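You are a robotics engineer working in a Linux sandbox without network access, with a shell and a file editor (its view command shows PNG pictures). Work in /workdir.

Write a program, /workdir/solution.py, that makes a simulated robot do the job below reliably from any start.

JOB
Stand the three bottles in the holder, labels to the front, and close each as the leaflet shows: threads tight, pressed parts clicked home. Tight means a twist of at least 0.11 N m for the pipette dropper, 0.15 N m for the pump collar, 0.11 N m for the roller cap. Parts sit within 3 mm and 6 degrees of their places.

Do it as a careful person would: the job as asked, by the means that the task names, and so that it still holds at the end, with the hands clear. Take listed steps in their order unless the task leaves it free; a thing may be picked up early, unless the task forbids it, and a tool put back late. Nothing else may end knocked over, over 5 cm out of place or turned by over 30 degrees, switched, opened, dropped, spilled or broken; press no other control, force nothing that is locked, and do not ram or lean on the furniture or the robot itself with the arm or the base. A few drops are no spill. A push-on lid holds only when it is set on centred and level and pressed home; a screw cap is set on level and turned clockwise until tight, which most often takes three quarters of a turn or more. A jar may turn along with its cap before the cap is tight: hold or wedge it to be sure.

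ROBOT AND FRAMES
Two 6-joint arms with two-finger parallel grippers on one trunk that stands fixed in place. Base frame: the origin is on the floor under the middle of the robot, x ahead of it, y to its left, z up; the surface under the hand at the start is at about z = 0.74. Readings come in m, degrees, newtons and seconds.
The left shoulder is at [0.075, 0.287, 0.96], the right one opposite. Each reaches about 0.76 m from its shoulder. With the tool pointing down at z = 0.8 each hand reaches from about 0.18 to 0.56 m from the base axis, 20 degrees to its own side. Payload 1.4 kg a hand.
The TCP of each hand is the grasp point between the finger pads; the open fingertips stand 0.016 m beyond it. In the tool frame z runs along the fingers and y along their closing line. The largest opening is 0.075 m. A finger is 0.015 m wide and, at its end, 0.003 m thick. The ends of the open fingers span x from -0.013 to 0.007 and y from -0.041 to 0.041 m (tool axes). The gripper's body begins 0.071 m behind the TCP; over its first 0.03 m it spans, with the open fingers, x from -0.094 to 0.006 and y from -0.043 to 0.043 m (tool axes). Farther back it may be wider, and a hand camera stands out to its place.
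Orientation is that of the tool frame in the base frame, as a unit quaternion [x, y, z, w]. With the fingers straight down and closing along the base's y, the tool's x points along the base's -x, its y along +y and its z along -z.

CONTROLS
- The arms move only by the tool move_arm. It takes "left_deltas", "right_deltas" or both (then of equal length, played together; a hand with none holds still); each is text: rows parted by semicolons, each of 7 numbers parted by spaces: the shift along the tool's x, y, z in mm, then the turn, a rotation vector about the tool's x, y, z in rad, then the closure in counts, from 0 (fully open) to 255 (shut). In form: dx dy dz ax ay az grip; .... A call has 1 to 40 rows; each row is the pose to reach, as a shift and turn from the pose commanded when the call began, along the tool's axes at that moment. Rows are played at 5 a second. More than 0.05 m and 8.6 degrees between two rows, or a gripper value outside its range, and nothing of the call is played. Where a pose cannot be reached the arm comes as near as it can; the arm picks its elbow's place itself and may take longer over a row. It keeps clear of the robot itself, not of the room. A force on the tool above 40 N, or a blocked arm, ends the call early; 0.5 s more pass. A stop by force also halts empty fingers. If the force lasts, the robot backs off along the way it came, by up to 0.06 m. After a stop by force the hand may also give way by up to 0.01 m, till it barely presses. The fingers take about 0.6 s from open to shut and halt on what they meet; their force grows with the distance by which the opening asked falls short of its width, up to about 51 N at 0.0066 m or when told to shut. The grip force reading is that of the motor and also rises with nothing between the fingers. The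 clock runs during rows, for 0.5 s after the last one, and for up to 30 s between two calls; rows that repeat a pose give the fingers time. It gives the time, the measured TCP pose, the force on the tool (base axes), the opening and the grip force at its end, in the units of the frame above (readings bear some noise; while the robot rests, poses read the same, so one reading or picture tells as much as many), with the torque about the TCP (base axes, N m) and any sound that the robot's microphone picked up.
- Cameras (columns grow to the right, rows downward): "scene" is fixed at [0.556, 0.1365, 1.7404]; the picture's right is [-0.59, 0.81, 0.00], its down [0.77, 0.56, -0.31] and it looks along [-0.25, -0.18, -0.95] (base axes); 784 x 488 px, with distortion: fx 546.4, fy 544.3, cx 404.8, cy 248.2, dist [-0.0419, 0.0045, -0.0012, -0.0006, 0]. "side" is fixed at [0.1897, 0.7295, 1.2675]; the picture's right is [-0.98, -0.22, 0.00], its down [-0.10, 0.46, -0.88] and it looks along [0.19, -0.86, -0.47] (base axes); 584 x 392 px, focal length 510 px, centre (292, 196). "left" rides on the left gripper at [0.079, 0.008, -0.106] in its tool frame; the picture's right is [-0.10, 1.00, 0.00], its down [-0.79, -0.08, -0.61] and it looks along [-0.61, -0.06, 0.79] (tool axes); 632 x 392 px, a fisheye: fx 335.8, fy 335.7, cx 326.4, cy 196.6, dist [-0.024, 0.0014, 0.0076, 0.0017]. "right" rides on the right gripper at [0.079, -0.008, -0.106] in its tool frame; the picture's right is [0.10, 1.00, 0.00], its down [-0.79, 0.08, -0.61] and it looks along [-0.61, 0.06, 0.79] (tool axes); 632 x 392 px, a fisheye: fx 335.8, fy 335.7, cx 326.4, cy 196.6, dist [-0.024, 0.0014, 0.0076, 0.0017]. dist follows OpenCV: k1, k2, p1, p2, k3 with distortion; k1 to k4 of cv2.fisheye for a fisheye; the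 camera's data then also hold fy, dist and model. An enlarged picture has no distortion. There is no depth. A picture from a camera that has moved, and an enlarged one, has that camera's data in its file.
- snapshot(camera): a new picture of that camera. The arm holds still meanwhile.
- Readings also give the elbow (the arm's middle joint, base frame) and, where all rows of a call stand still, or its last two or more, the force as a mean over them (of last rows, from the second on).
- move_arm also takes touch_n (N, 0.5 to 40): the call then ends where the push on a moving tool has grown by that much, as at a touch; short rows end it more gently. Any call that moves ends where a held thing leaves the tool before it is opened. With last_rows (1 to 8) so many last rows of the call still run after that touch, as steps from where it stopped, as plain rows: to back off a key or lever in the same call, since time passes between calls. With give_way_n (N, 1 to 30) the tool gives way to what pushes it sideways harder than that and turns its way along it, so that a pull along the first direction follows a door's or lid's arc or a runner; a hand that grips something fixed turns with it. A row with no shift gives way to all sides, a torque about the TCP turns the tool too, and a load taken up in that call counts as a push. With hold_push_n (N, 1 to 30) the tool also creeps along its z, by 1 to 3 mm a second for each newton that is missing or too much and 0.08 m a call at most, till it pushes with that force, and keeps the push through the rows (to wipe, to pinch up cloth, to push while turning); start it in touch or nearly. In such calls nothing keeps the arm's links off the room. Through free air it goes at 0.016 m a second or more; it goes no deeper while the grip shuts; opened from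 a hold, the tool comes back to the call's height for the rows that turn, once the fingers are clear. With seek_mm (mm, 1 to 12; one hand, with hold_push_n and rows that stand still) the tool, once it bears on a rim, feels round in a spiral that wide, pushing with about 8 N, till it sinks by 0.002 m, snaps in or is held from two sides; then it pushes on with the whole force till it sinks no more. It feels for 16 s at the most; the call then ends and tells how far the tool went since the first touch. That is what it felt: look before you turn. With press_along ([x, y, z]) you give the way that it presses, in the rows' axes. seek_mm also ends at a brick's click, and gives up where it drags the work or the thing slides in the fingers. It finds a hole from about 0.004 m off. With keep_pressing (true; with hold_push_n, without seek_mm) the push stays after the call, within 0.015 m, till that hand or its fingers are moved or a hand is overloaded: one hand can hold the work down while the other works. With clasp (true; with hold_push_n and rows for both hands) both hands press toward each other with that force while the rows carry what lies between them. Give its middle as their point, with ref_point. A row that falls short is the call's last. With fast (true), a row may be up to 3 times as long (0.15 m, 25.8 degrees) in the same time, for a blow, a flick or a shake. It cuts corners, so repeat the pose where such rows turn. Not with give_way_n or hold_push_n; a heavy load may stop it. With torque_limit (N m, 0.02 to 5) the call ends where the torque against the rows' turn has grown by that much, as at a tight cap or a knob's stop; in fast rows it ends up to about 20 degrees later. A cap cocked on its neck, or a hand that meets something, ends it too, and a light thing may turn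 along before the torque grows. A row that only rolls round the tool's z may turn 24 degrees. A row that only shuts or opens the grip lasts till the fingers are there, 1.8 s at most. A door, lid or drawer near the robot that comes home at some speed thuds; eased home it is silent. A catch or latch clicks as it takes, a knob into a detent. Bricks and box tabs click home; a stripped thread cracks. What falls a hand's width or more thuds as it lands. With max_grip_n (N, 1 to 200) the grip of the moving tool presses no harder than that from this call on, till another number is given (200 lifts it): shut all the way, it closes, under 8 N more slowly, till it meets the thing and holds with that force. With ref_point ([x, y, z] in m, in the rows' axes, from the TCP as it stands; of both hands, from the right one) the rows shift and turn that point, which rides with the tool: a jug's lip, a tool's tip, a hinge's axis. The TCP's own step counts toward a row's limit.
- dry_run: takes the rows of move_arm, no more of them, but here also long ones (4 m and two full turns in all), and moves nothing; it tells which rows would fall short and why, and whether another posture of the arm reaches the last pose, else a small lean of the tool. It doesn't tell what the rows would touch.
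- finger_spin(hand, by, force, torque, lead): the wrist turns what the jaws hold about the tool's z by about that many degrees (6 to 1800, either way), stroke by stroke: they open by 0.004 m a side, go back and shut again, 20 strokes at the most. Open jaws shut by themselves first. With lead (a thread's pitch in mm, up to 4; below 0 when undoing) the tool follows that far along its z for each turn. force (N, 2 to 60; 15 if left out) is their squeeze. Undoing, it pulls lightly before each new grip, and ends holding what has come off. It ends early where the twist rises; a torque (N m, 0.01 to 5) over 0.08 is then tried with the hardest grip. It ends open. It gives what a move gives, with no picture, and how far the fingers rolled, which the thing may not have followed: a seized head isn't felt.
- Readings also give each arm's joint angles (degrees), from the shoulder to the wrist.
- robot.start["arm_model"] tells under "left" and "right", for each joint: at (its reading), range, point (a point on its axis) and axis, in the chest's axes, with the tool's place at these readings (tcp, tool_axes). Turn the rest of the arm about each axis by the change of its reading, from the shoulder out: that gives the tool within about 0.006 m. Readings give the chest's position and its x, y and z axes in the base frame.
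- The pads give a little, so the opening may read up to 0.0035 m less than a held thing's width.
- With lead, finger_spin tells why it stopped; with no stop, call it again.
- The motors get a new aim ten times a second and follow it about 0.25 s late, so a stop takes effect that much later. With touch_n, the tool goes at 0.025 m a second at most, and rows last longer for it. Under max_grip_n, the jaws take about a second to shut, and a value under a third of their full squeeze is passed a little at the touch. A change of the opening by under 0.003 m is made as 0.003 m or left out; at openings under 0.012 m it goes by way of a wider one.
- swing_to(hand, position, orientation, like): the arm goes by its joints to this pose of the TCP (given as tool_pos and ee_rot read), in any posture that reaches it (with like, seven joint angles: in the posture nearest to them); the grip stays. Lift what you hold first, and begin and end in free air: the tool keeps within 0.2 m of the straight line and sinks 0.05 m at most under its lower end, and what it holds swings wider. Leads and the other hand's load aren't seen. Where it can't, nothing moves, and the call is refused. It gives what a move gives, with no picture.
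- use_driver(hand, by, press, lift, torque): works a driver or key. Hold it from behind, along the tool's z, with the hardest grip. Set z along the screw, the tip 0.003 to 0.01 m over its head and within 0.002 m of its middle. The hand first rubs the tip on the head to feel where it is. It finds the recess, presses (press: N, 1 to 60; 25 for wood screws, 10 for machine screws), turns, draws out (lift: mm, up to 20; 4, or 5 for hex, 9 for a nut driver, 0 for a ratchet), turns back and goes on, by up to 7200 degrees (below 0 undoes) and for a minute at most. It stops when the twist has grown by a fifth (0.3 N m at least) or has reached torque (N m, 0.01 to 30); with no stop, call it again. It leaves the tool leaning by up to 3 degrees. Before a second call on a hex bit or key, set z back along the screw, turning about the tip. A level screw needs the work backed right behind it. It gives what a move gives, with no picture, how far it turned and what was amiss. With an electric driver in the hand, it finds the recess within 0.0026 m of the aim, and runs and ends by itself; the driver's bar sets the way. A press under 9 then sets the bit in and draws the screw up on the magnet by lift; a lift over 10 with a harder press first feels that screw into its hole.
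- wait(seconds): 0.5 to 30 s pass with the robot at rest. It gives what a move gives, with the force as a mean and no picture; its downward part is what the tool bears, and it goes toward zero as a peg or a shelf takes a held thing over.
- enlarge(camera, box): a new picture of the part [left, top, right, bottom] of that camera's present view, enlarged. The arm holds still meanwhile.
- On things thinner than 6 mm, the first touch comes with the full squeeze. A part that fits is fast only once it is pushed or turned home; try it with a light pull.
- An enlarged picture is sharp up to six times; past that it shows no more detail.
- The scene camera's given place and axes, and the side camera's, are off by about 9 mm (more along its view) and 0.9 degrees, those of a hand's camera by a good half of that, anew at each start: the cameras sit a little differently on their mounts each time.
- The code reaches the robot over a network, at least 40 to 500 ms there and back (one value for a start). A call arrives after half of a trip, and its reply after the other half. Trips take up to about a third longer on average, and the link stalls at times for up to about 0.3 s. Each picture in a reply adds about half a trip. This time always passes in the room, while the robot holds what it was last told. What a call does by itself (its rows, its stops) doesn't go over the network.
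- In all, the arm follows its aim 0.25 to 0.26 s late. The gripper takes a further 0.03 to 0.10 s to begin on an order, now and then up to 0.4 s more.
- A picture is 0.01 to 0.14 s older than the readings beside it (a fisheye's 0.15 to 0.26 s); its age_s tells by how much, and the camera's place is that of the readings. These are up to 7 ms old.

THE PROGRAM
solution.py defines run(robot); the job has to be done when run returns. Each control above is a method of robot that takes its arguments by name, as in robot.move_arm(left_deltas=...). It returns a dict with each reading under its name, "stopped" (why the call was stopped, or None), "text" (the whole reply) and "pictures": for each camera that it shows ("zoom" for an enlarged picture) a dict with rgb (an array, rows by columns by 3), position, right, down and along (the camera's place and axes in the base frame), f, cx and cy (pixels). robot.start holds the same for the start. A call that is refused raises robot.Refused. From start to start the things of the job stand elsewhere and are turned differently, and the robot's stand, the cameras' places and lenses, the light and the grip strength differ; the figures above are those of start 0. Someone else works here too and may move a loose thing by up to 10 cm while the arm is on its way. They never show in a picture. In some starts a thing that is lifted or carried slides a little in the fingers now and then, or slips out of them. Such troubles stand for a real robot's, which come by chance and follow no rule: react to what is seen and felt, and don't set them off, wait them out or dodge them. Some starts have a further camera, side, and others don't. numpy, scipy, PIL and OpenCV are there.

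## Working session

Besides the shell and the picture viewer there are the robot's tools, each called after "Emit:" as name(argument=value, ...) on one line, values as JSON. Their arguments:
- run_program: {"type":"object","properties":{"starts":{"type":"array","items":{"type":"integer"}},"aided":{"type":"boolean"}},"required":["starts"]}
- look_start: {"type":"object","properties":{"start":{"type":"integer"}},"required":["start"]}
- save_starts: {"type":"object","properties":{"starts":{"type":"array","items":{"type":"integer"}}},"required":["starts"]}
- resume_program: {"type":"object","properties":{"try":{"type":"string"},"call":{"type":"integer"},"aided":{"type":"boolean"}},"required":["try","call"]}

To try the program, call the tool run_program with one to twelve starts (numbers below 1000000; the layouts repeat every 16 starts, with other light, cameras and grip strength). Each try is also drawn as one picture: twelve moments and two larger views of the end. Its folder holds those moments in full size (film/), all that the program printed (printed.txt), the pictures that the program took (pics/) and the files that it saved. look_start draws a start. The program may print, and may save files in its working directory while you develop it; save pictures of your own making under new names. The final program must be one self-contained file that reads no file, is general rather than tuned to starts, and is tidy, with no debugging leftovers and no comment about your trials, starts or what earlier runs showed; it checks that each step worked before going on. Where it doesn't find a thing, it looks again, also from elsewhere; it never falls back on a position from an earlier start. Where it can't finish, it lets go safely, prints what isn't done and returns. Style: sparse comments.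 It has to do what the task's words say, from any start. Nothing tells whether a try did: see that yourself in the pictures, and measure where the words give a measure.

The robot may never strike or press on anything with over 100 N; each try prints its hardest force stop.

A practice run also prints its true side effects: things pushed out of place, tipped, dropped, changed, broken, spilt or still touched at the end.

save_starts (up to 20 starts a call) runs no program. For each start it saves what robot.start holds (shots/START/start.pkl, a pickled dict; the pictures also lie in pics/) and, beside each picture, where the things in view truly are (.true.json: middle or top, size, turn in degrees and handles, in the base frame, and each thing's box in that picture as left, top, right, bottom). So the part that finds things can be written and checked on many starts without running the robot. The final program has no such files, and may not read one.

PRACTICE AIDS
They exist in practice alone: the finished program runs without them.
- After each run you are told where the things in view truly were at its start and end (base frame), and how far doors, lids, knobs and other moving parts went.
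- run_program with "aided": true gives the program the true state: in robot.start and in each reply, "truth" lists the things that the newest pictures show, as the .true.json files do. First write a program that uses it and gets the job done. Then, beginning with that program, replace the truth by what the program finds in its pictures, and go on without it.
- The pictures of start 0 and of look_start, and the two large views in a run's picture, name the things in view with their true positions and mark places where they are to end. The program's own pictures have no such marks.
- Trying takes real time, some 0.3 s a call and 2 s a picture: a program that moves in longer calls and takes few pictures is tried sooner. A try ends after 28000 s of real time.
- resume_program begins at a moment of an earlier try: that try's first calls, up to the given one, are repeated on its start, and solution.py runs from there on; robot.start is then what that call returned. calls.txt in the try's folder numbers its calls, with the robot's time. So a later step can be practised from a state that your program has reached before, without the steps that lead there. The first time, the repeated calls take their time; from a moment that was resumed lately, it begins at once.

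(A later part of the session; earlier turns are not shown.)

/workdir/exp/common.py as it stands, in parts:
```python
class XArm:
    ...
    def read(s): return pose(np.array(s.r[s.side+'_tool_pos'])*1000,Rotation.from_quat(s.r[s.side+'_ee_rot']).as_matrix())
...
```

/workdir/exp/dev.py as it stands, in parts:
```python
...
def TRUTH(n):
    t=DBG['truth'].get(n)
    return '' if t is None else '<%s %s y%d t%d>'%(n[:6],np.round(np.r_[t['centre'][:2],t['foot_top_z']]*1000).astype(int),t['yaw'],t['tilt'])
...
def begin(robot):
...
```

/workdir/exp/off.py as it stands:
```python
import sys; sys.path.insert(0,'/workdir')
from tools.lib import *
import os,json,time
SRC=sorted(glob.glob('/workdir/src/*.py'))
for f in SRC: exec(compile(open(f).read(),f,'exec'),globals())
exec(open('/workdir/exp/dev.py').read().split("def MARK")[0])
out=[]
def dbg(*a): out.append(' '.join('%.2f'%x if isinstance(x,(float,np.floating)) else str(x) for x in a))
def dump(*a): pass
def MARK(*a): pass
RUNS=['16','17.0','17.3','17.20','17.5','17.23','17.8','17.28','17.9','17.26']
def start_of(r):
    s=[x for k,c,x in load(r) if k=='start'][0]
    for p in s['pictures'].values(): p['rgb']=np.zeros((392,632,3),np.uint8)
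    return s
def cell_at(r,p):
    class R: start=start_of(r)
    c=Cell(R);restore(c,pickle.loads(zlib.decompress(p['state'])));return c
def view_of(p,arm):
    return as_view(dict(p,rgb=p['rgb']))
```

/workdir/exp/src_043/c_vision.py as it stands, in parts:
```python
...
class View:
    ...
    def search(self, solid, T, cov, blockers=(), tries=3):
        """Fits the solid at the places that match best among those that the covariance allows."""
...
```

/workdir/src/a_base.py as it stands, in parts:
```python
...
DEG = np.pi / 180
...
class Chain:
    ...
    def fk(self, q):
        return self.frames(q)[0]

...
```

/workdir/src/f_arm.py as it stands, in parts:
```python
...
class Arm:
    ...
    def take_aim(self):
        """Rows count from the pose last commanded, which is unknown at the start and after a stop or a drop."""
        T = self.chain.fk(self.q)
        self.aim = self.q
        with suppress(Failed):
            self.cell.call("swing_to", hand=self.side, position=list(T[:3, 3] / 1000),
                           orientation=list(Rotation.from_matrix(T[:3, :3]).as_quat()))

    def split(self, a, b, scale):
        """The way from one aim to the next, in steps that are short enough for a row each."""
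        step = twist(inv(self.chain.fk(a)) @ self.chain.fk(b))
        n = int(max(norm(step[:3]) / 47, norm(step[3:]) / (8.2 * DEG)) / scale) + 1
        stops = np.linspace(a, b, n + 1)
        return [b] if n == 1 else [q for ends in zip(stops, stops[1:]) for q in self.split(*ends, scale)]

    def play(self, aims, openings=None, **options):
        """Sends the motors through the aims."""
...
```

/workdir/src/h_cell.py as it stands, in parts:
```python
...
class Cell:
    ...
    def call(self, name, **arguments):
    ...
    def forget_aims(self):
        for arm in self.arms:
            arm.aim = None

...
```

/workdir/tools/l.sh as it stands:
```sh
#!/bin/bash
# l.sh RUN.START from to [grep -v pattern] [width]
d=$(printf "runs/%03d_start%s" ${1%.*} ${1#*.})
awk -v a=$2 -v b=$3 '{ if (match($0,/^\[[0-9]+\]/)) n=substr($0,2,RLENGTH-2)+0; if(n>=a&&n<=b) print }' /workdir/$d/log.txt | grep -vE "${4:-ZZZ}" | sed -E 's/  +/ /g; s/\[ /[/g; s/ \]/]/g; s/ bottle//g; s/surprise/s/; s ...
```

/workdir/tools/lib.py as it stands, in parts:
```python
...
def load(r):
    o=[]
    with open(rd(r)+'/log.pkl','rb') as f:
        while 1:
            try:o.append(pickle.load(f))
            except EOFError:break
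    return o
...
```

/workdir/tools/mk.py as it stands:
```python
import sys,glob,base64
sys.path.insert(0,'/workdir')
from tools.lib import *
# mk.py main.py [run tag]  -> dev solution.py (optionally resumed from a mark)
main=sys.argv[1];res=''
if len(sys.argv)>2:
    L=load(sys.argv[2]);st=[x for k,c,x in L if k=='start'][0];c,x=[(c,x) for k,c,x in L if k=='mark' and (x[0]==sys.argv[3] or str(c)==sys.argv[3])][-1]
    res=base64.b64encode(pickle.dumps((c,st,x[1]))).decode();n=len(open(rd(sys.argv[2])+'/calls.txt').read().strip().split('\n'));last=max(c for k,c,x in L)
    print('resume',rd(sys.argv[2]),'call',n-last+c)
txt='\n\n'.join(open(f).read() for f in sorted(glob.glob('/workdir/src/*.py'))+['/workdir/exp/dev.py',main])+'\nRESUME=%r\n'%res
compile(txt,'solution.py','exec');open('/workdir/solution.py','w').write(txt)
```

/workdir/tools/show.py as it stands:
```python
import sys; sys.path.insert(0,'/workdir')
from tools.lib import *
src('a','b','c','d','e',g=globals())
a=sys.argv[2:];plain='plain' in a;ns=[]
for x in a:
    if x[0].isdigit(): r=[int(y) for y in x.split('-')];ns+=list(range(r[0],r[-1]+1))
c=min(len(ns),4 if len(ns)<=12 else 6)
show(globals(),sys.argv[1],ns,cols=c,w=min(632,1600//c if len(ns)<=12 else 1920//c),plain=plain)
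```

```bash
cd /workdir && sed -n '460,468p' runs/052_start138/calls.txt | cut -c1-150; cat > /tmp/a.py <<'E'
import sys
sys.path.insert(0,'/workdir')
from tools.lib import *
np.set_printoptions(precision=1,suppress=True,linewidth=200)
L=load('52.138')
for k,c,x in L:
    if k=='pic' and 455<=x['at']<=470: print(x['n'],x['at'],[(n,np.round(np.array(x['truth'][n]['centre'])*1000,1),x['truth'][n]['tilt']) for n in('cover','green bottle','collar','button')])
    if k=='move' and 459<=c<=465: print(c,x[0],len(x[1]),'first aims',x[1][:3]*57.3,'q',x[2]*57.3,x[3],x[5])
E
python3 /tmp/a.py; bash tools/l.sh 52.138 369 416 'settle|guesses|label|NOT SEEN (rack|grey|holder)' 190 | cut -c1-190| head -70
```

```text
460 981.0 s move_arm
461 981.3 s enlarge
462 983.4 s wait
463 984.6 s swing_to
464 988.8 s move_arm
465 989.1 s enlarge
466 992.2 s move_arm
467 996.5 s move_arm
468 998.5 s move_arm
164 456 [('cover', array([ 485., -115.,  886.]), 2), ('green bottle', array([ 482., -115.,  791.]), 0), ('collar', array([ 482., -115.,  827.]), 0), ('button', array([ 483., -115.,  850.]), 0)]
459 left 9 first aims [[-44.8  48.2 -26.8 -61.3   2.3   3.2]
 [-44.8  48.7 -26.8 -61.3   2.3   3.2]
 [-44.8  49.3 -26.8 -61.3   2.3   3.2]] q [-44.8  49.9 -26.7 -61.3   2.2   3.2] [-8.1  7.6  2.1] 31.7
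460 left 13 first aims [[-44.8  52.  -26.3 -57.6   2.2   3.2]
 [-44.8  52.  -26.3 -62.7   3.4   3.2]
 [-44.8  52.  -26.3 -58.3  -0.2   3.2]] q [-44.9  50.  -26.7 -61.3   2.2   3.2] [-1.   1.5  3.8] 31.7
165 458 [('cover', array([ 484., -115.,  886.]), 2), ('green bottle', array([ 482., -115.,  791.]), 0), ('collar', array([ 482., -115.,  827.]), 0), ('button', array([ 483., -115.,  850.]), 0)]
464 left 17 first aims [[-44.9  47.8 -32.5 -55.1   2.2   3.2]
 [-44.9  47.2 -37.1 -50.    2.2   3.2]
 [-41.2  43.1 -28.6 -54.4   1.    2. ]] q [-18.8  25.4  27.  -96.1  -4.2  -1.5] [-2.4  1.4 13.6] 31.7
166 461 [('cover', array([ 481., -113.,  858.]), 1), ('green bottle', array([ 482., -115.,  791.]), 0), ('collar', array([ 482., -115.,  827.]), 0), ('button', array([ 483., -115.,  850.]), 0)]
167 465 [('cover', array([499., 136., 830.]), 2), ('green bottle', array([498., 136., 782.]), 2), ('collar', array([499., 136., 817.]), 2), ('button', array([500., 136., 840.]), 2)]
[369] pic 132 f 1546
[369] fit green SLIP sup 0.74 weak 0.54 n 455 s 1.1 [0.13 0.97 1.23 0.33 -0.64 0.12]
[369] fit button sup 0.86 weak 0.74 n 315 s 1.7 [-0.63 -0.61 -0.56 -0.03 -0.71 -0.01]
[369] left button [0.18 0.73 89.33] [0.64 -0.38 100.49] <button [483 -115 843 857] y-51 t0>
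[369] ===== cover t=768 real 1034
[369] PLAN direct cover 3.921 here 0.021 there 0.016
[369] PLAN cover 3.921 left h 26 lean 40 spin 340 bank 0 via None
[372] pic 133 f 622
[372] fit cover sup 0.58 weak 0.38 n 234 s 2.4 [1.37 -1.88 -1.07 0.16 -0.29 -0.45]
[372] hover [-4.92 1.93 -3.3] opening 58.000 play 12.500
[372] close in [16.79 0.2 29.51] 33.499 seen
[375] pic 134 f 921
[375] fit cover SLIP sup 0.59 weak 0.35 n 366 s 2.2 [4.29 -0.52 -1.13 1.97 6.34 0.08]
[375] close in [-5.6 0.62 6.09] 1.090 seen
[378] pic 135 f 916
[378] fit cover SLIP sup 0.64 weak 0.40 n 380 s 1.3 [3.57 -1.98 2.4 -1.51 -5.96 -0.17]
[378] close in [-3.11 -1.46 -0.83] -2.608 seen
[379] close in [-3.09 -0.72 -0.79] -2.569 
[380] close in [-2.49 0.24 -1.08] -2.405 
[381] pic 136 f 915
[381] fit cover sup 0.62 weak 0.36 n 380 s 1.0 [1.01 -0.15 0.23 -0.26 -0.12 -0.2]
[381] close in [-3.33 0.52 -0.68] -2.604 seen
[382] close in [-2.39 0.08 -0.71] -2.053 
[383] pic 137 f 919
[383] fit cover sup 0.63 weak 0.38 n 381 s 0.4 [0.29 0.27 0.09 0.01 -0.07 0.02]
[383] close in [-2.56 0.42 -0.68] -2.133 seen
[384] gripped 31.800 from 57.800 rows 6 force 31.600
[386] pic 138 f 919
[386] fit cover sup 0.59 weak 0.37 n 299 s 2.2 [0.16 -1.48 0.72 -1.75 0.46 0.]
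[386] ===== held cover t=811 real 1074
[386] turn 40.000 cost 2.569 rise 0.000
[388] pic 139 f 925
[388] fit cover sup 0.65 weak 0.47 n 311 s 4.6 [0.57 -0.23 -3.17 -0.04 -0.72 -0.03]
[389] pic 140 f 509
[389] fit holder sup 0.89 weak 0.64 n 188 s 1.4 [0.33 1.1 -0.31 0.41 -0.05 0.14]
[389] fit green sup 0.65 weak 0.52 n 320 s 2.3 [0.08 -0.41 0.51 -0.29 -0.06 -0.85]
[389] ===== over cover t=816 real 1082
[389] turn 40.000 cost 0.444 rise 0.000
[392] pic 141 f 691
[392] fit green sup 0.58 weak 0.43 n 388 s 1.2 [0.69 1.24 0.86 0.38 -0.08 0.]
[392] fit cover sup 0.56 weak 0.37 n 226 s 0.4 [0.08 -0.01 -0. -0.02 -0.04 -0.]
[392] line up [-0.61 -1.06] aim [0. 0.] gap 28.739 tilt [-1.09 -2.42 -0.39] <cover [481 -116 864 912] y-125 t2> <green [482 -115 754 828] y-65 t0>
[394] pic 142 f 699
[394] fit green sup 0.59 weak 0.43 n 383 s 0.7 [-0.46 0.77 0.02 0.1 0.06 0.1]
[394] fit cover sup 0.57 weak 0.39 n 228 s 0.4 [0.07 -0.01 -0.01 0.01 -0.04 -0.]
[394] line up [-0.32 -0.16] aim [0. 0.] gap 28.665 tilt [-0.98 -2.35 -0.28] <cover [481 -115 864 912] y-124 t2> <green [482 -115 754 828] y-65 t0>
[395] swung in [-0.19 -0.86 14.01] entry 16.900 [-5.3 4.8 2.1] lag [0.05 1.82 -0.14 -0.01 -0.01 -0.03]
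[396] rubbed [-0.31 -1.21 13.65]
[397] pic 143 f 708
[397] fit green sup 0.62 weak 0.51 n 202 s 3.0 [0.32 0.5 -1.6 0.17 0.08 -0.06]
[397] fit cover sup 0.61 weak 0.38 n 229 s 1.1 [0.11 0.05 0.04 0.04 -0.01 -0.]
[397] seen [-0.6 -1.42 15.22] <cover [478 -112 834 882] y-124 t1> <green [482 -115 754 828] y-67 t0>
[397] resting [-1.79 0.26] expected [-0.32 -0.16]
[397] turn 40.000 cost 0.390 rise 0.000
[401] pic 144 f 701
[401] fit green SLIP sup 0.59 weak 0.41 n 382 s 0.9 [0.81 0.28 1.95 0.17 -0.15 0.79]
[401] fit cover sup 0.60 weak 0.40 n 252 s 2.5 [-0.06 -0.23 0.01 0.06 -0.03 -0.01]
[401] line up [-1.81 1.16] aim [0.2 -0.2] gap 28.779 tilt [-1.12 -2.32 -0.56] <cover [481 -113 864 912] y-124 t2> <green [483 -115 754 828] y-64 t0>
[403] pic 145 f 697
[403] fit green sup 0.57 weak 0.41 n 387 s 0.3 [-0.07 -0.62 -0.11 -0.01 0.02 -0.08]
[403] fit cover sup 0.55 weak 0.37 n 251 s 1.8 [-0.05 -0.16 0. 0.04 -0.04 -0.]
[403] line up [0.15 0.21] aim [0.2 -0.2] gap 30.380 tilt [-1.03 -2.91 -0.42] <cover [483 -114 865 914] y-124 t2> <green [483 -115 754 828] y-64 t0>
[404] swung in [-0.35 0.42 14.11] entry 16.900 [-7.5 6.2 2.3] lag [-0.02 1.8 -0.1 0.01 0.01 -0.02]
[405] rubbed [-0.69 0.95 13.79]
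[406] pic 146 f 707
[406] fit green sup 0.72 weak 0.61 n 209 s 1.5 [-0.4 1.24 -0.97 -0.01 0.09 0.09]
[406] fit cover sup 0.61 weak 0.40 n 226 s 2.3 [0.14 0.19 0.04 0.03 -0.02 0.]
[406] seen [-0.35 -0.23 14.73] <cover [479 -111 834 881] y-124 t1> <green [483 -115 754 828] y-64 t0>
[406] resting [-0.69 0.62] expected [0.15 0.21]
[406] turn 40.000 cost 0.401 rise 0.000
```

```bash
cd /workdir && cat > /tmp/a.py <<'E'
import sys
sys.path.insert(0,'/workdir')
exec(open('/workdir/exp/off.py').read())
np.set_printoptions(precision=1,suppress=True,linewidth=200)
L=load('52.138')
S=[x for k,c,x in L if k=='pic' and x['at']==461][0]
c=cell_at('52.138',S);arm=c.arms[0]
M=[x for k,cc,x in L if k=='move' and cc==464][0]
print(arm.q/DEG,arm.chain.low/DEG,arm.chain.high/DEG)
print(arm.chain.fk(arm.q)[:3,3])
for q in M[1][:8]: print(q/DEG,arm.chain.fk(q)[:3,3])
E
python3 /tmp/a.py; grep -h swing_to -B1 runs/05[02]_*/calls.txt | grep -v "^--" | awk '{if($4=="swing_to") print $2-p; p=$2}' | sort -n | awk '{printf "%.1f ",$1}'
```

```text
[-44.9  49.9 -26.7 -61.3   2.2   3.2] [-173.  -88.  -88. -178.  -88. -118.] [148. 118.  85.  -2.  88. 118.]
[ 476.8 -109.6  871.8]
[-44.9  47.7 -32.5 -55.1   2.2   3.2] [ 479.3 -112.   918.1]
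[-44.9  47.2 -37.1 -50.    2.2   3.2] [ 477.8 -110.5  942.7]
[-41.2  43.1 -28.6 -54.4   1.    2. ] [492.  -76.7 937.4]
[-38.   38.9 -22.  -56.9   0.5   1.4] [500.5 -43.2 939.2]
[-34.7  34.8 -15.4 -59.3   0.    0.8] [505.7  -9.2 940. ]
[-31.4  30.6  -8.9 -61.8  -0.5   0.2] [507.3  24.9 939.7]
[-28.1  26.5  -2.3 -64.2  -1.   -0.3] [505.6  58.6 938.3]
[-24.9  22.4   4.3 -66.7  -1.5  -0.9] [500.5  91.7 935.7]
-1922.7 -1419.2 -1337.2 -1129.6 -1056.7 -1048.6 -790.0 -590.3 -6.3 -5.9 -5.8 -5.4 -5.4 -5.2 -5.2 -5.1 -5.0 -4.9 -4.8 -4.7 -4.7 -4.7 -4.5 0.8 0.8 0.8 0.8 0.8 0.8 0.8 0.8 0.8 0.8 0.8 0.8 0.8 0.8 0.8 0.8 0.8 0.8 0.9 0.9 0.9 0.9 0.9 0.9 1.0 1.0 1.0 1.0 1.0 1.0 1.0 1.0 1.0 1.0 1.0 1.0 1.0 1.0 1.0 1.0 1.0 1.0 1.0 1.0 1.0 1.0 1.0 1.1 1.1 1.1 1.1 1.1 1.1 1.1 1.2 1.2 1.2 1.2 1.2 1.2 1.2 1.2 1.3 1.3 1.3 1.3 1.4 
```

```bash
cd /workdir && cat > exp/probe2.py <<'E'
def run(robot):
    c=begin(robot);arm=c.arms[0]
    def show(tag):
        c.call('snapshot',camera='left');print(tag,np.round(arm.q/DEG,1),arm.force,TRUTH('cover'),TRUTH('green bottle'),c.clicked)
    c.clicked=False
    c.call('wait',seconds=.5);show('wait')
    c.forget_aims();arm.take_aim();show('aim')
    goal=np.array([-18.8,25.4,27,-96.1,-4.2,-1.5])*DEG
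    rows=np.array([[-44.9,47.7,-32.5,-55.1,2.2,3.2],[-44.9,47.2,-37.1,-50,2.2,3.2],[-41.2,43.1,-28.6,-54.4,1,2],[-38,38.9,-22,-56.9,.5,1.4]])*DEG
    for r in rows:
        arm.play([r]);show('row')
KEEP=True
E
python3 - <<'E'
import sys,base64,pickle
sys.path.insert(0,'/workdir')
import re
t=open('/workdir/tools/mk.py').read()
t=t.replace("c,x=[(c,x) for k,c,x in L if k=='mark' and (x[0]==sys.argv[3] or str(c)==sys.argv[3])][-1]","c,x=([(x['at'],(0,x['state'])) for k,c,x in L if k=='pic' and str(x['at'])==sys.argv[3]]+[(c,x) for k,c,x in L if k=='mark' and (x[0]==sys.argv[3] or str(c)==sys.argv[3])])[-1]")
open('/workdir/tools/mk.py','w').write(t)
E
python3 tools/mk.py exp/probe2.py 52.138 461; python3 tools/show.py 52.137 1-3 >/dev/null; grep -n "cover" runs/052_start137/log.txt | head -12 | cut -c1-220; grep -E "pic|LOOK" runs/052_start137/log.txt | sed -n '18,48p' | tr '\n' ' '
```

```text
resume /workdir/runs/052_start138 call 461
70:[27] LOOK left [444.27  71.35 740.01] ['white tray', 'brown bottle', 'green bottle', 'blue bottle', 'cap', 'cover']
79:[28]  guesses (0,) [('cap', 0.86, [395.0, 64.0], 0), ('blue bottle', 0.83, [512.0, 155.0], 0), ('blue bottle', 0.83, [512.0, 155.0], 0), ('green bottle', 0.79, [437.0, 152.0], 0), ('green bottle', 0.79, [436.0, 151.0]
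100:[33]  rivals [('cover', 0.0, 0)]
102:[34]  rivals [('cover', 0.0, 0)]
104:[35]  rivals [('cover', 0.0, 0)]
105:[36] LOOK left [443.7  109.94 740.  ] ['cover']
115:[37]  guesses (0,) [('cover', 0.45, [523.0, 225.0], 0)]
117:[38]  rivals [('cover', 0.41, 0)]
118:[39] LOOK left [444.37 117.38 740.  ] ['cover']
128:[41] LOOK left [444.69 117.53 740.  ] ['cover']
138:[42]  guesses (0,) [('cover', 0.44, [540.0, 230.0], 0)]
140:[43]  rivals [('cover', 0.41, 0)]
[23]  pic 15 f 1735 [26]  pic 16 f 532 [27] LOOK left [444.27  71.35 740.01] ['white tray', 'brown bottle', 'green bottle', 'blue bottle', 'cap', 'cover'] [28]  pic 17 f 536 [29]  pic 18 f 1720 [30]  pic 19 f 1303 [31]  pic 20 f 1236 [32]  pic 21 f 1557 [33]  pic 22 f 1613 [34]  pic 23 f 1888 [35]  pic 24 f 1672 [36] LOOK left [443.7  109.94 740.  ] ['cover'] [37]  pic 25 f 537 [38]  pic 26 f 1512 [39] LOOK left [444.37 117.38 740.  ] ['cover'] [40]  pic 27 f 538 [41] LOOK left [444.69 117.53 740.  ] ['cover'] [42]  pic 28 f 536 [43]  pic 29 f 1428 [45]  pic 30 f 523 [48]  pic 31 f 713 [50]  pic 32 f 711 [53]  pic 33 f 710 [55]  pic 34 f 711 [60]  pic 35 f 610 [67] LOOK left [398.34 109.9  740.  ] ['brown bottle'] [68]  pic 36 f 530 [69]  pic 37 f 1452 [70] LOOK left [417.24  96.55 740.  ] ['brown bottle'] [71]  pic 38 f 532 [72]  pic 39 f 1347 
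```

Emit:
resume_program(try="runs/052_start138", call=461, aided=true)

```text
start 138: the program ran to its end; ended at 990 s after 12 calls; force stops 0; side effects: spray cover is still touched; picture: runs/053_start138/film.png
truly, at the start (base frame, m): capping holder middle [0.478, -0.116, 0.758], turned -64.0 degrees; dropper show bottle middle [0.557, 0.09, 0.781], turned -100.0 degrees; spray show bottle middle [0.503, 0.184, 0.781], turned -100.0 degrees; roller show bottle middle [0.577, 0.172, 0.781], turned -100.0 degrees; spray pump middle [0.545, -0.405, 0.789], turned -88.0 degrees; neck wiper middle [0.475, -0.322, 0.75], turned -88.0 degrees; pipette dropper middle [0.414, -0.499, 0.753], turned -96.0 degrees; pump collar middle [0.479, -0.422, 0.751], turned -88.0 degrees; spray button middle [0.404, -0.375, 0.751], turned -88.0 degrees; spray cover middle [0.437, 0.196, 0.767], turned -100.0 degrees; roller ball middle [0.477, -0.372, 0.755], turned -88.0 degrees; roller cap middle [0.444, 0.109, 0.759], turned -100.0 degrees; closure tray middle [0.472, -0.372, 0.774], turned -88.0 degrees; face cloth middle [0.646, 0.366, 0.758], its own corners [[0.744, 0.454, 0.756], [0.555, 0.455, 0.747], [0.546, 0.303, 0.747], [0.744, 0.276, 0.751]], 39% lying open; face cloth tray middle [0.645, 0.365, 0.76], turned -90.0 degrees; show bottle tray middle [0.501, 0.142, 0.745], turned -100.0 degrees
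truly, at the end (base frame, m): capping holder middle [0.478, -0.116, 0.758], turned -64.0 degrees; dropper show bottle middle [0.454, -0.056, 0.791], turned -65.0 degrees; spray show bottle middle [0.51, -0.057, 0.836], turned -62.0 degrees; roller show bottle middle [0.51, -0.173, 0.791], turned -64.0 degrees; spray pump middle [0.507, -0.053, 0.853], turned -52.0 degrees; neck wiper middle [0.454, -0.056, 0.827], turned -53.0 degrees; pipette dropper middle [0.454, -0.056, 0.815], turned -79.0 degrees; pump collar middle [0.503, -0.048, 0.869], turned -57.0 degrees; spray button middle [0.499, -0.043, 0.892], turned -47.0 degrees; spray cover middle [0.5, -0.044, 0.904], turned -117.0 degrees; roller ball middle [0.477, -0.372, 0.755], turned -87.0 degrees; roller cap middle [0.444, 0.109, 0.759], turned -100.0 degrees; show bottle tray middle [0.501, 0.142, 0.745], turned -100.0 degrees; show bottle leaflet middle [0.837, -0.139, 0.873], turned -100.0 degrees; closure tray middle [0.472, -0.372, 0.774], turned -87.0 degrees
wait [-44.9  49.9 -26.7 -61.3   2.2   3.2] [-0.6  1.7  4.3] <cover [ 481 -113  834  881] y-122 t1> <green  [ 482 -115  754  828] y-66 t1> False
aim [-44.9  49.9 -26.7 -61.3   2.2   3.2] [ 0.1 -0.5  0.6] <cover [ 481 -113  834  881] y-122 t1> <green  [ 482 -115  754  828] y-66 t1> False
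row [-44.9  49.8 -31.3 -56.    2.2   3.3] [-2.3  2.  -4.5] <cover [ 479 -111  853  901] y-122 t2> <green  [ 481 -114  772  847] y-67 t2> False
row [-44.9  49.8 -36.6 -51.    2.2   3.2] [-0.1  0.2 -4.9] <cover [ 480 -112  875  923] y-122 t2> <green  [ 482 -119  791  870] y-66 t8> False
row [-41.6  46.  -30.6 -51.3   1.5   2.9] [ 8.7 -7.9  0.1] <cover [494 -75 875 923] y-119 t3> <green  [499 -88 789 871] y-63 t15> False
row [-38.5  41.7 -23.7 -54.    1.    2.1] [ 9.4 -7.9  1. ] <cover [500 -44 880 929] y-117 t2> <green  [508 -58 795 876] y-62 t19> False
```

```bash
cd /workdir && ls runs/053_start138 runs/053_start138/pics | head -40; python3 - <<'E'
import cv2,glob,numpy as np
d='/workdir/runs/052_start138/'
ims=[cv2.imread(d+'p%03d.jpg'%n) for n in (141,143,166)]
f=sorted(glob.glob('/workdir/runs/053_start138/pics/*left*.png'))[-1]
z=cv2.imread(f);print(z.shape,[i.shape for i in ims])
ims.append(z[100:392,170:480])
ims=[cv2.resize(((i/255.)**0.75*255).astype(np.uint8),(int(i.shape[1]*520/i.shape[0]),520),interpolation=cv2.INTER_CUBIC) for i in ims]
ims=[i[:,max(0,i.shape[1]//2-230):i.shape[1]//2+230] for i in ims]
cv2.imwrite('/workdir/v/a.jpg',np.hstack(ims))
E
```

```text
runs/053_start138:
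calls.txt
film
film.png
log.pkl
pics
printed.txt
solution.py

runs/053_start138/pics:
515_zoom.json
515_zoom.png
517_left.json
517_left.png
519_left.json
519_left.png
521_left.json
521_left.png
523_left.json
523_left.png
525_left.json
525_left.png
527_left.json
527_left.png
(392, 632, 3) [(632, 632, 3), (632, 632, 3), (632, 632, 3)]
```

View /workdir/v/a.jpg

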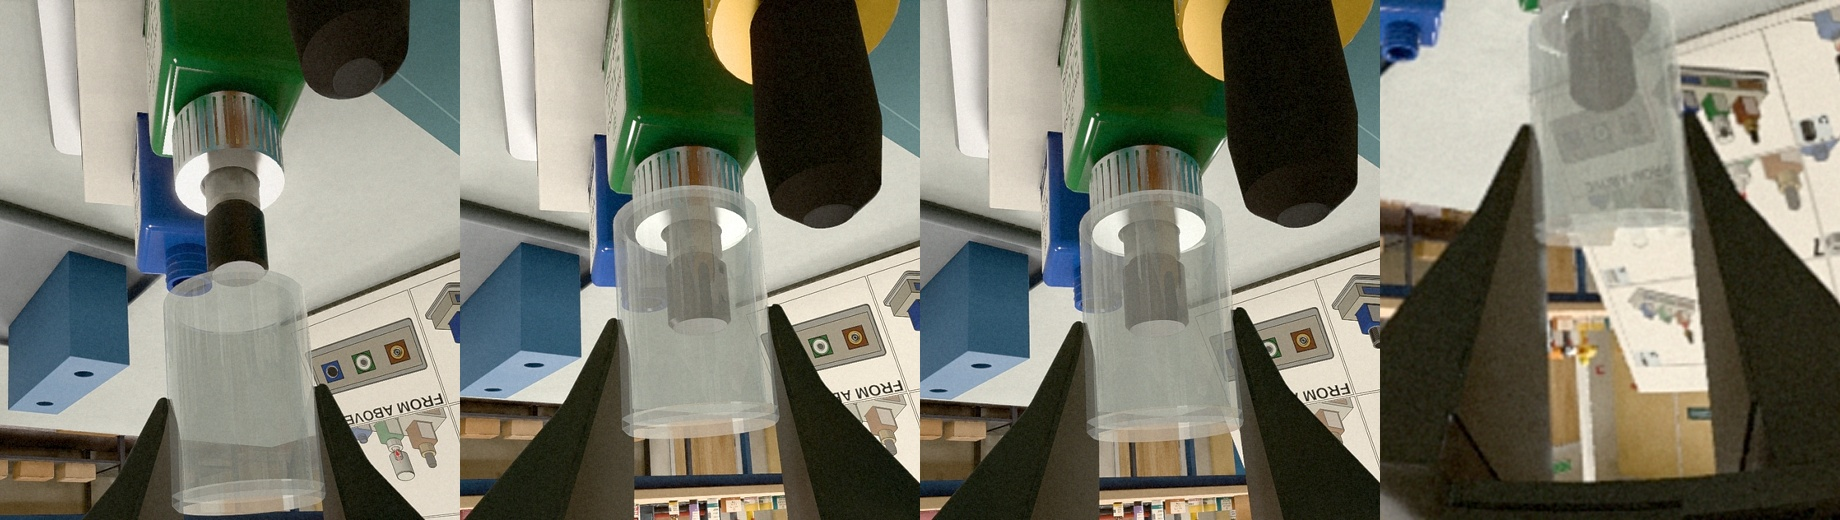

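```bash
cd /workdir && cat tools/show.py | head -40; python3 tools/show.py 52.138 138 141 143 >/dev/null; python3 -c "
import cv2;print(cv2.imread('/workdir/v/a.jpg').shape)"
```

```text
import sys; sys.path.insert(0,'/workdir')
from tools.lib import *
src('a','b','c','d','e',g=globals())
a=sys.argv[2:];plain='plain' in a;ns=[]
for x in a:
    if x[0].isdigit(): r=[int(y) for y in x.split('-')];ns+=list(range(r[0],r[-1]+1))
c=min(len(ns),4 if len(ns)<=12 else 6)
show(globals(),sys.argv[1],ns,cols=c,w=min(632,1600//c if len(ns)<=12 else 1920//c),plain=plain)
(533, 1599, 3)
```

View /workdir/v/a.jpg

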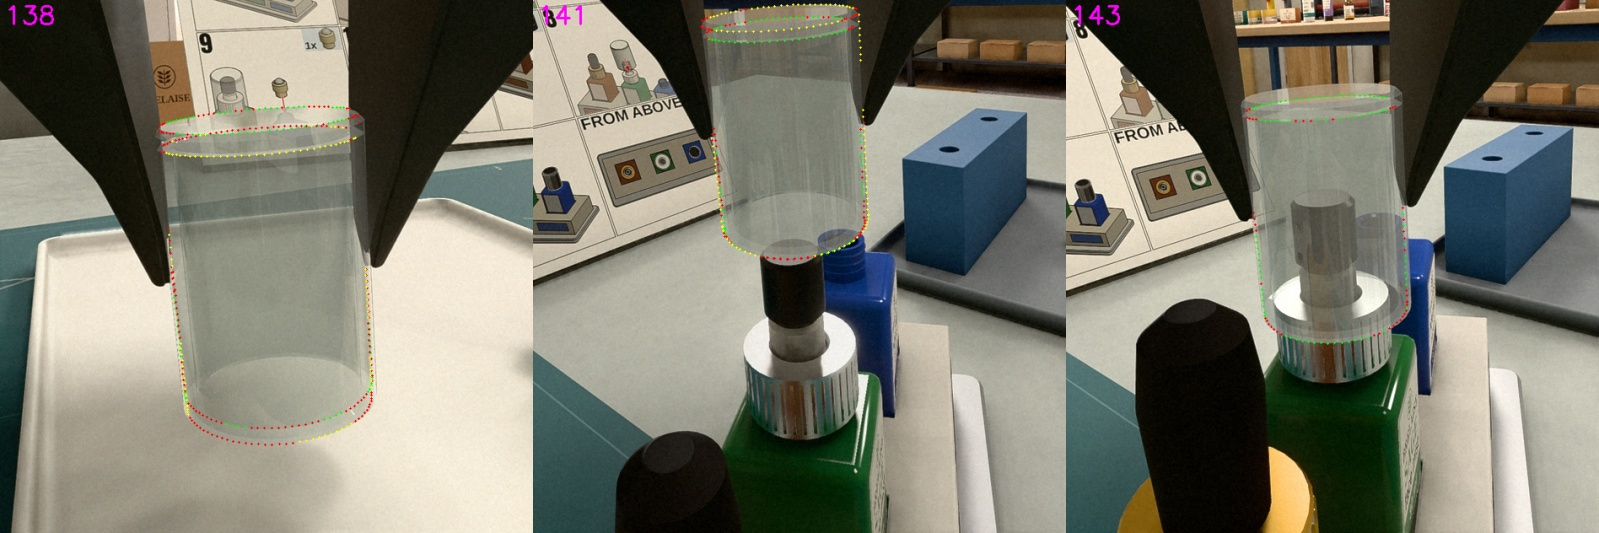

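```bash
cd /workdir && cat src/b_shapes.py | sed -n 1,125p; cat > /tmp/m.py <<'E'
import sys,glob,re,collections
R=collections.defaultdict(list)
for d in sorted(glob.glob('/workdir/runs/04[014]_start*')+glob.glob('/workdir/runs/05[02]_start*')):
    L=open(d+'/log.txt').read().split('\n');cur=None
    for l in L:
        m=re.search(r'\] PLAN (?!direct)(.*?) \S+ (left|right) h (\S+) lean (-?\d+)',l)
        if m: plan=(m[1],m[3],int(m[4]))
        m=re.search(r'===== over (.*) t=',l)
        if m: cur=[d.split('/')[-1].replace('_start','.'),plan[1],plan[2],0];R[m[1]].append(cur)
        if cur and ' swung in ' in l: cur[3]+=1
for n,v in R.items():
    print(n,len(v),sorted(collections.Counter(x[3] for x in v).items()),[x for x in v if x[3]>2])
print(sorted(collections.Counter((x[2],min(x[3],3)) for x in R['cover']).items()))
E
python3 /tmp/m.py
```

```text
# ---------------------------------------------------------------- solids
# A solid gives the points and tangents of the edges that an eye may see, and tells what lies in it.

def line_points(a, b, step, trim=0.0):
    a, b = np.asarray(a, float), np.asarray(b, float)
    length = norm(b - a)
    n = max(1, int(round(length / step)))
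    s = trim + (np.arange(n) + 0.5) / n * (length - 2 * trim)
    t = (b - a) / length
    return a + s[:, None] * t, np.tile(t, (n, 1))


def stacked(pieces):
    pieces = list(pieces) or [(np.zeros((0, 3)), np.zeros((0, 3)))]
    return np.vstack([p for p, _ in pieces]), np.vstack([t for _, t in pieces])


def bounds(solid):
    """The middle and the radius of a ball round the solid."""
    if not hasattr(solid, "ball"):
        hull = solid.hull()
        middle = (hull.min(0) + hull.max(0)) / 2
        solid.ball = middle, float(np.linalg.norm(hull - middle, axis=1).max())
    return solid.ball


class Lathe:
    """A solid of revolution. Its outline is (r, z) pairs, anticlockwise; a third entry marks a smooth corner."""

    def __init__(self, *outline):
        self.rz = np.array([p[:2] for p in outline], float)
        self.smooth = [len(p) > 2 for p in outline]
        d = np.roll(self.rz, -1, 0) - self.rz
        self.normals = unit(np.c_[d[:, 1], -d[:, 0]])
        self.foot = self.rz[:, 1].min() - 1
        cells = np.round((self.rz - [0, self.foot]) * 10).astype(np.int32)
        grid = np.zeros(cells.max(0)[::-1] + 10, np.uint8)
        cv2.fillPoly(grid, [cells], 1)
        self.grid = cv2.erode(grid, np.ones((5, 5), np.uint8)) > 0

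    def inside(self, P):
        i = np.clip((P[..., 2] - self.foot) * 10 + 0.5, 0, self.grid.shape[0] - 1).astype(int)
        j = np.clip(np.hypot(P[..., 0], P[..., 1]) * 10 + 0.5, 0, self.grid.shape[1] - 1).astype(int)
        return self.grid[i, j]

    def edges(self, eye, step):
        out, away, toward = [], norm(eye[:2]) + 1e-9, bearing(eye)
        for i, (r, z) in enumerate(self.rz):
            if r > 0:
                n = max(10, int(2 * np.pi * r / step))
                a = toward + (np.arange(n) + 0.5) * 2 * np.pi / n
                if self.smooth[i]:
                    facing = [nr * (away * np.cos(a - toward) - r) + nz * (eye[2] - z)
                              for nr, nz in (self.normals[i - 1], self.normals[i])]
                    a = a[facing[0] * facing[1] < 0]
                out.append((np.c_[r * np.cos(a), r * np.sin(a), z + 0 * a], np.c_[-np.sin(a), np.cos(a), 0 * a]))
            nr, nz = self.normals[i]
            r2, z2 = self.rz[(i + 1) % len(self.rz)]
            c = (nr * r - nz * (eye[2] - z)) / (nr * away) if nr > 0.1 else 2
            if abs(c) < 1 and np.hypot(r2 - r, z2 - z) > 0.5 * step:
                for a in toward + np.arccos(c) * np.array([-1, 1]):
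                    out.append(line_points([r * np.cos(a), r * np.sin(a), z],
                                           [r2 * np.cos(a), r2 * np.sin(a), z2], step))
        return stacked(out)

    def hull(self):
        a = np.arange(12) * np.pi / 6
        return np.vstack([np.c_[r * np.cos(a), r * np.sin(a), z + 0 * a] for r, z in self.rz])

    def skin(self):
        rings = []
        for a, b in zip(self.rz, np.roll(self.rz, -1, 0)):
            for r, z in np.linspace(a, b, int(norm(b - a) / 5) + 1, endpoint=False):
                t = np.linspace(0, 2 * np.pi, int(1.5 * r) + 1, endpoint=False)
                rings.append(np.c_[r * np.cos(t), r * np.sin(t), z + 0 * t])
        return np.vstack(rings)


class Box:
    """A box; with rounded edges only its outline is seen."""

    def __init__(self, low, high, radius=0.0):
        self.middle = (np.array(low, float) + high) / 2
        self.half = np.array(high, float) - self.middle - radius
        self.radius = radius

    def depth(self, P):
        d = np.abs(P - self.middle) - self.half
        if not self.radius:
            return -d.max(-1)
        return self.radius - np.linalg.norm(np.maximum(d, 0), axis=-1)

    def inside(self, P):
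        return self.depth(P) > 0.1

    def edges(self, eye, step):
        out, axes = [], np.eye(3)
        for k in np.flatnonzero(self.half > 0.5):
            i, j = (k + 1) % 3, (k + 2) % 3
            for si, sj in ((1, 1), (1, -1), (-1, 1), (-1, -1)):
                if (si < 0 and not self.half[i]) or (sj < 0 and not self.half[j]):
                    continue
                p = self.middle + si * self.half[i] * axes[i] + sj * self.half[j] * axes[j]
                if self.radius:
                    v = eye - p
                    turn = np.arccos(min(1.0, self.radius / np.hypot(v[i], v[j])))
                    a = wrap(np.arctan2(sj * v[j], si * v[i]) + np.array([-turn, turn]))
                    a = a[(a >= 0) & (a <= np.pi / 2)]
                    if not len(a):
                        continue
                    p = p + self.radius * (si * np.cos(a[0]) * axes[i] + sj * np.sin(a[0]) * axes[j])
                out.append(line_points(p - self.half[k] * axes[k], p + self.half[k] * axes[k], step, 0.4))
        return stacked(out)

    def hull(self):
        signs = np.array([[x, y, z] for x in (-1, 1) for y in (-1, 1) for z in (-1, 1)])
        return self.middle + signs * (self.half + self.radius)

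    def skin(self):
        half = self.half + self.radius
        P = np.stack(np.meshgrid(*(np.linspace(-1, 1, int(h / 4) + 2) for h in half)), -1).reshape(-1, 3)
        return self.middle + P[np.abs(P).max(1) == 1] * half


class Union:
brown bottle 50 [(1, 50)] []
green bottle 50 [(1, 49), (2, 1)] []
blue bottle 50 [(1, 48), (2, 2)] []
wiper 57 [(1, 44), (2, 9), (3, 1), (4, 1), (7, 1), (8, 1)] [['040.111', '12', -24, 7], ['040.111', '9.400', 15, 3], ['041.143', '12', 34, 8], ['041.143', '12', 34, 4]]
dropper 51 [(1, 50), (8, 1)] [['040.110', '62', 0, 8]]
pump 50 [(1, 50)] []
collar 50 [(1, 50)] []
button 50 [(1, 45), (2, 4), (3, 1)] [['041.116', '4', 22, 3]]
cover 54 [(1, 44), (2, 6), (3, 1), (5, 1), (8, 2)] [['040.100', '26', 46, 8], ['040.108', '26', 22, 3], ['052.138', '26', 40, 8], ['052.159', '26', 28, 5]]
ball 52 [(1, 41), (2, 7), (3, 3), (6, 1)] [['040.100', '10', 28, 6], ['040.108', '10', 40, 3], ['044.1006', '10', 22, 3], ['052.159', '10', 28, 3]]
cap 49 [(1, 49)] []
[((-9, 1), 2), ((-9, 2), 1), ((15, 1), 5), ((22, 1), 16), ((22, 2), 1), ((22, 3), 1), ((28, 1), 9), ((28, 3), 1), ((34, 1), 8), ((34, 2), 2), ((40, 1), 4), ((40, 2), 2), ((40, 3), 1), ((46, 3), 1)]
```

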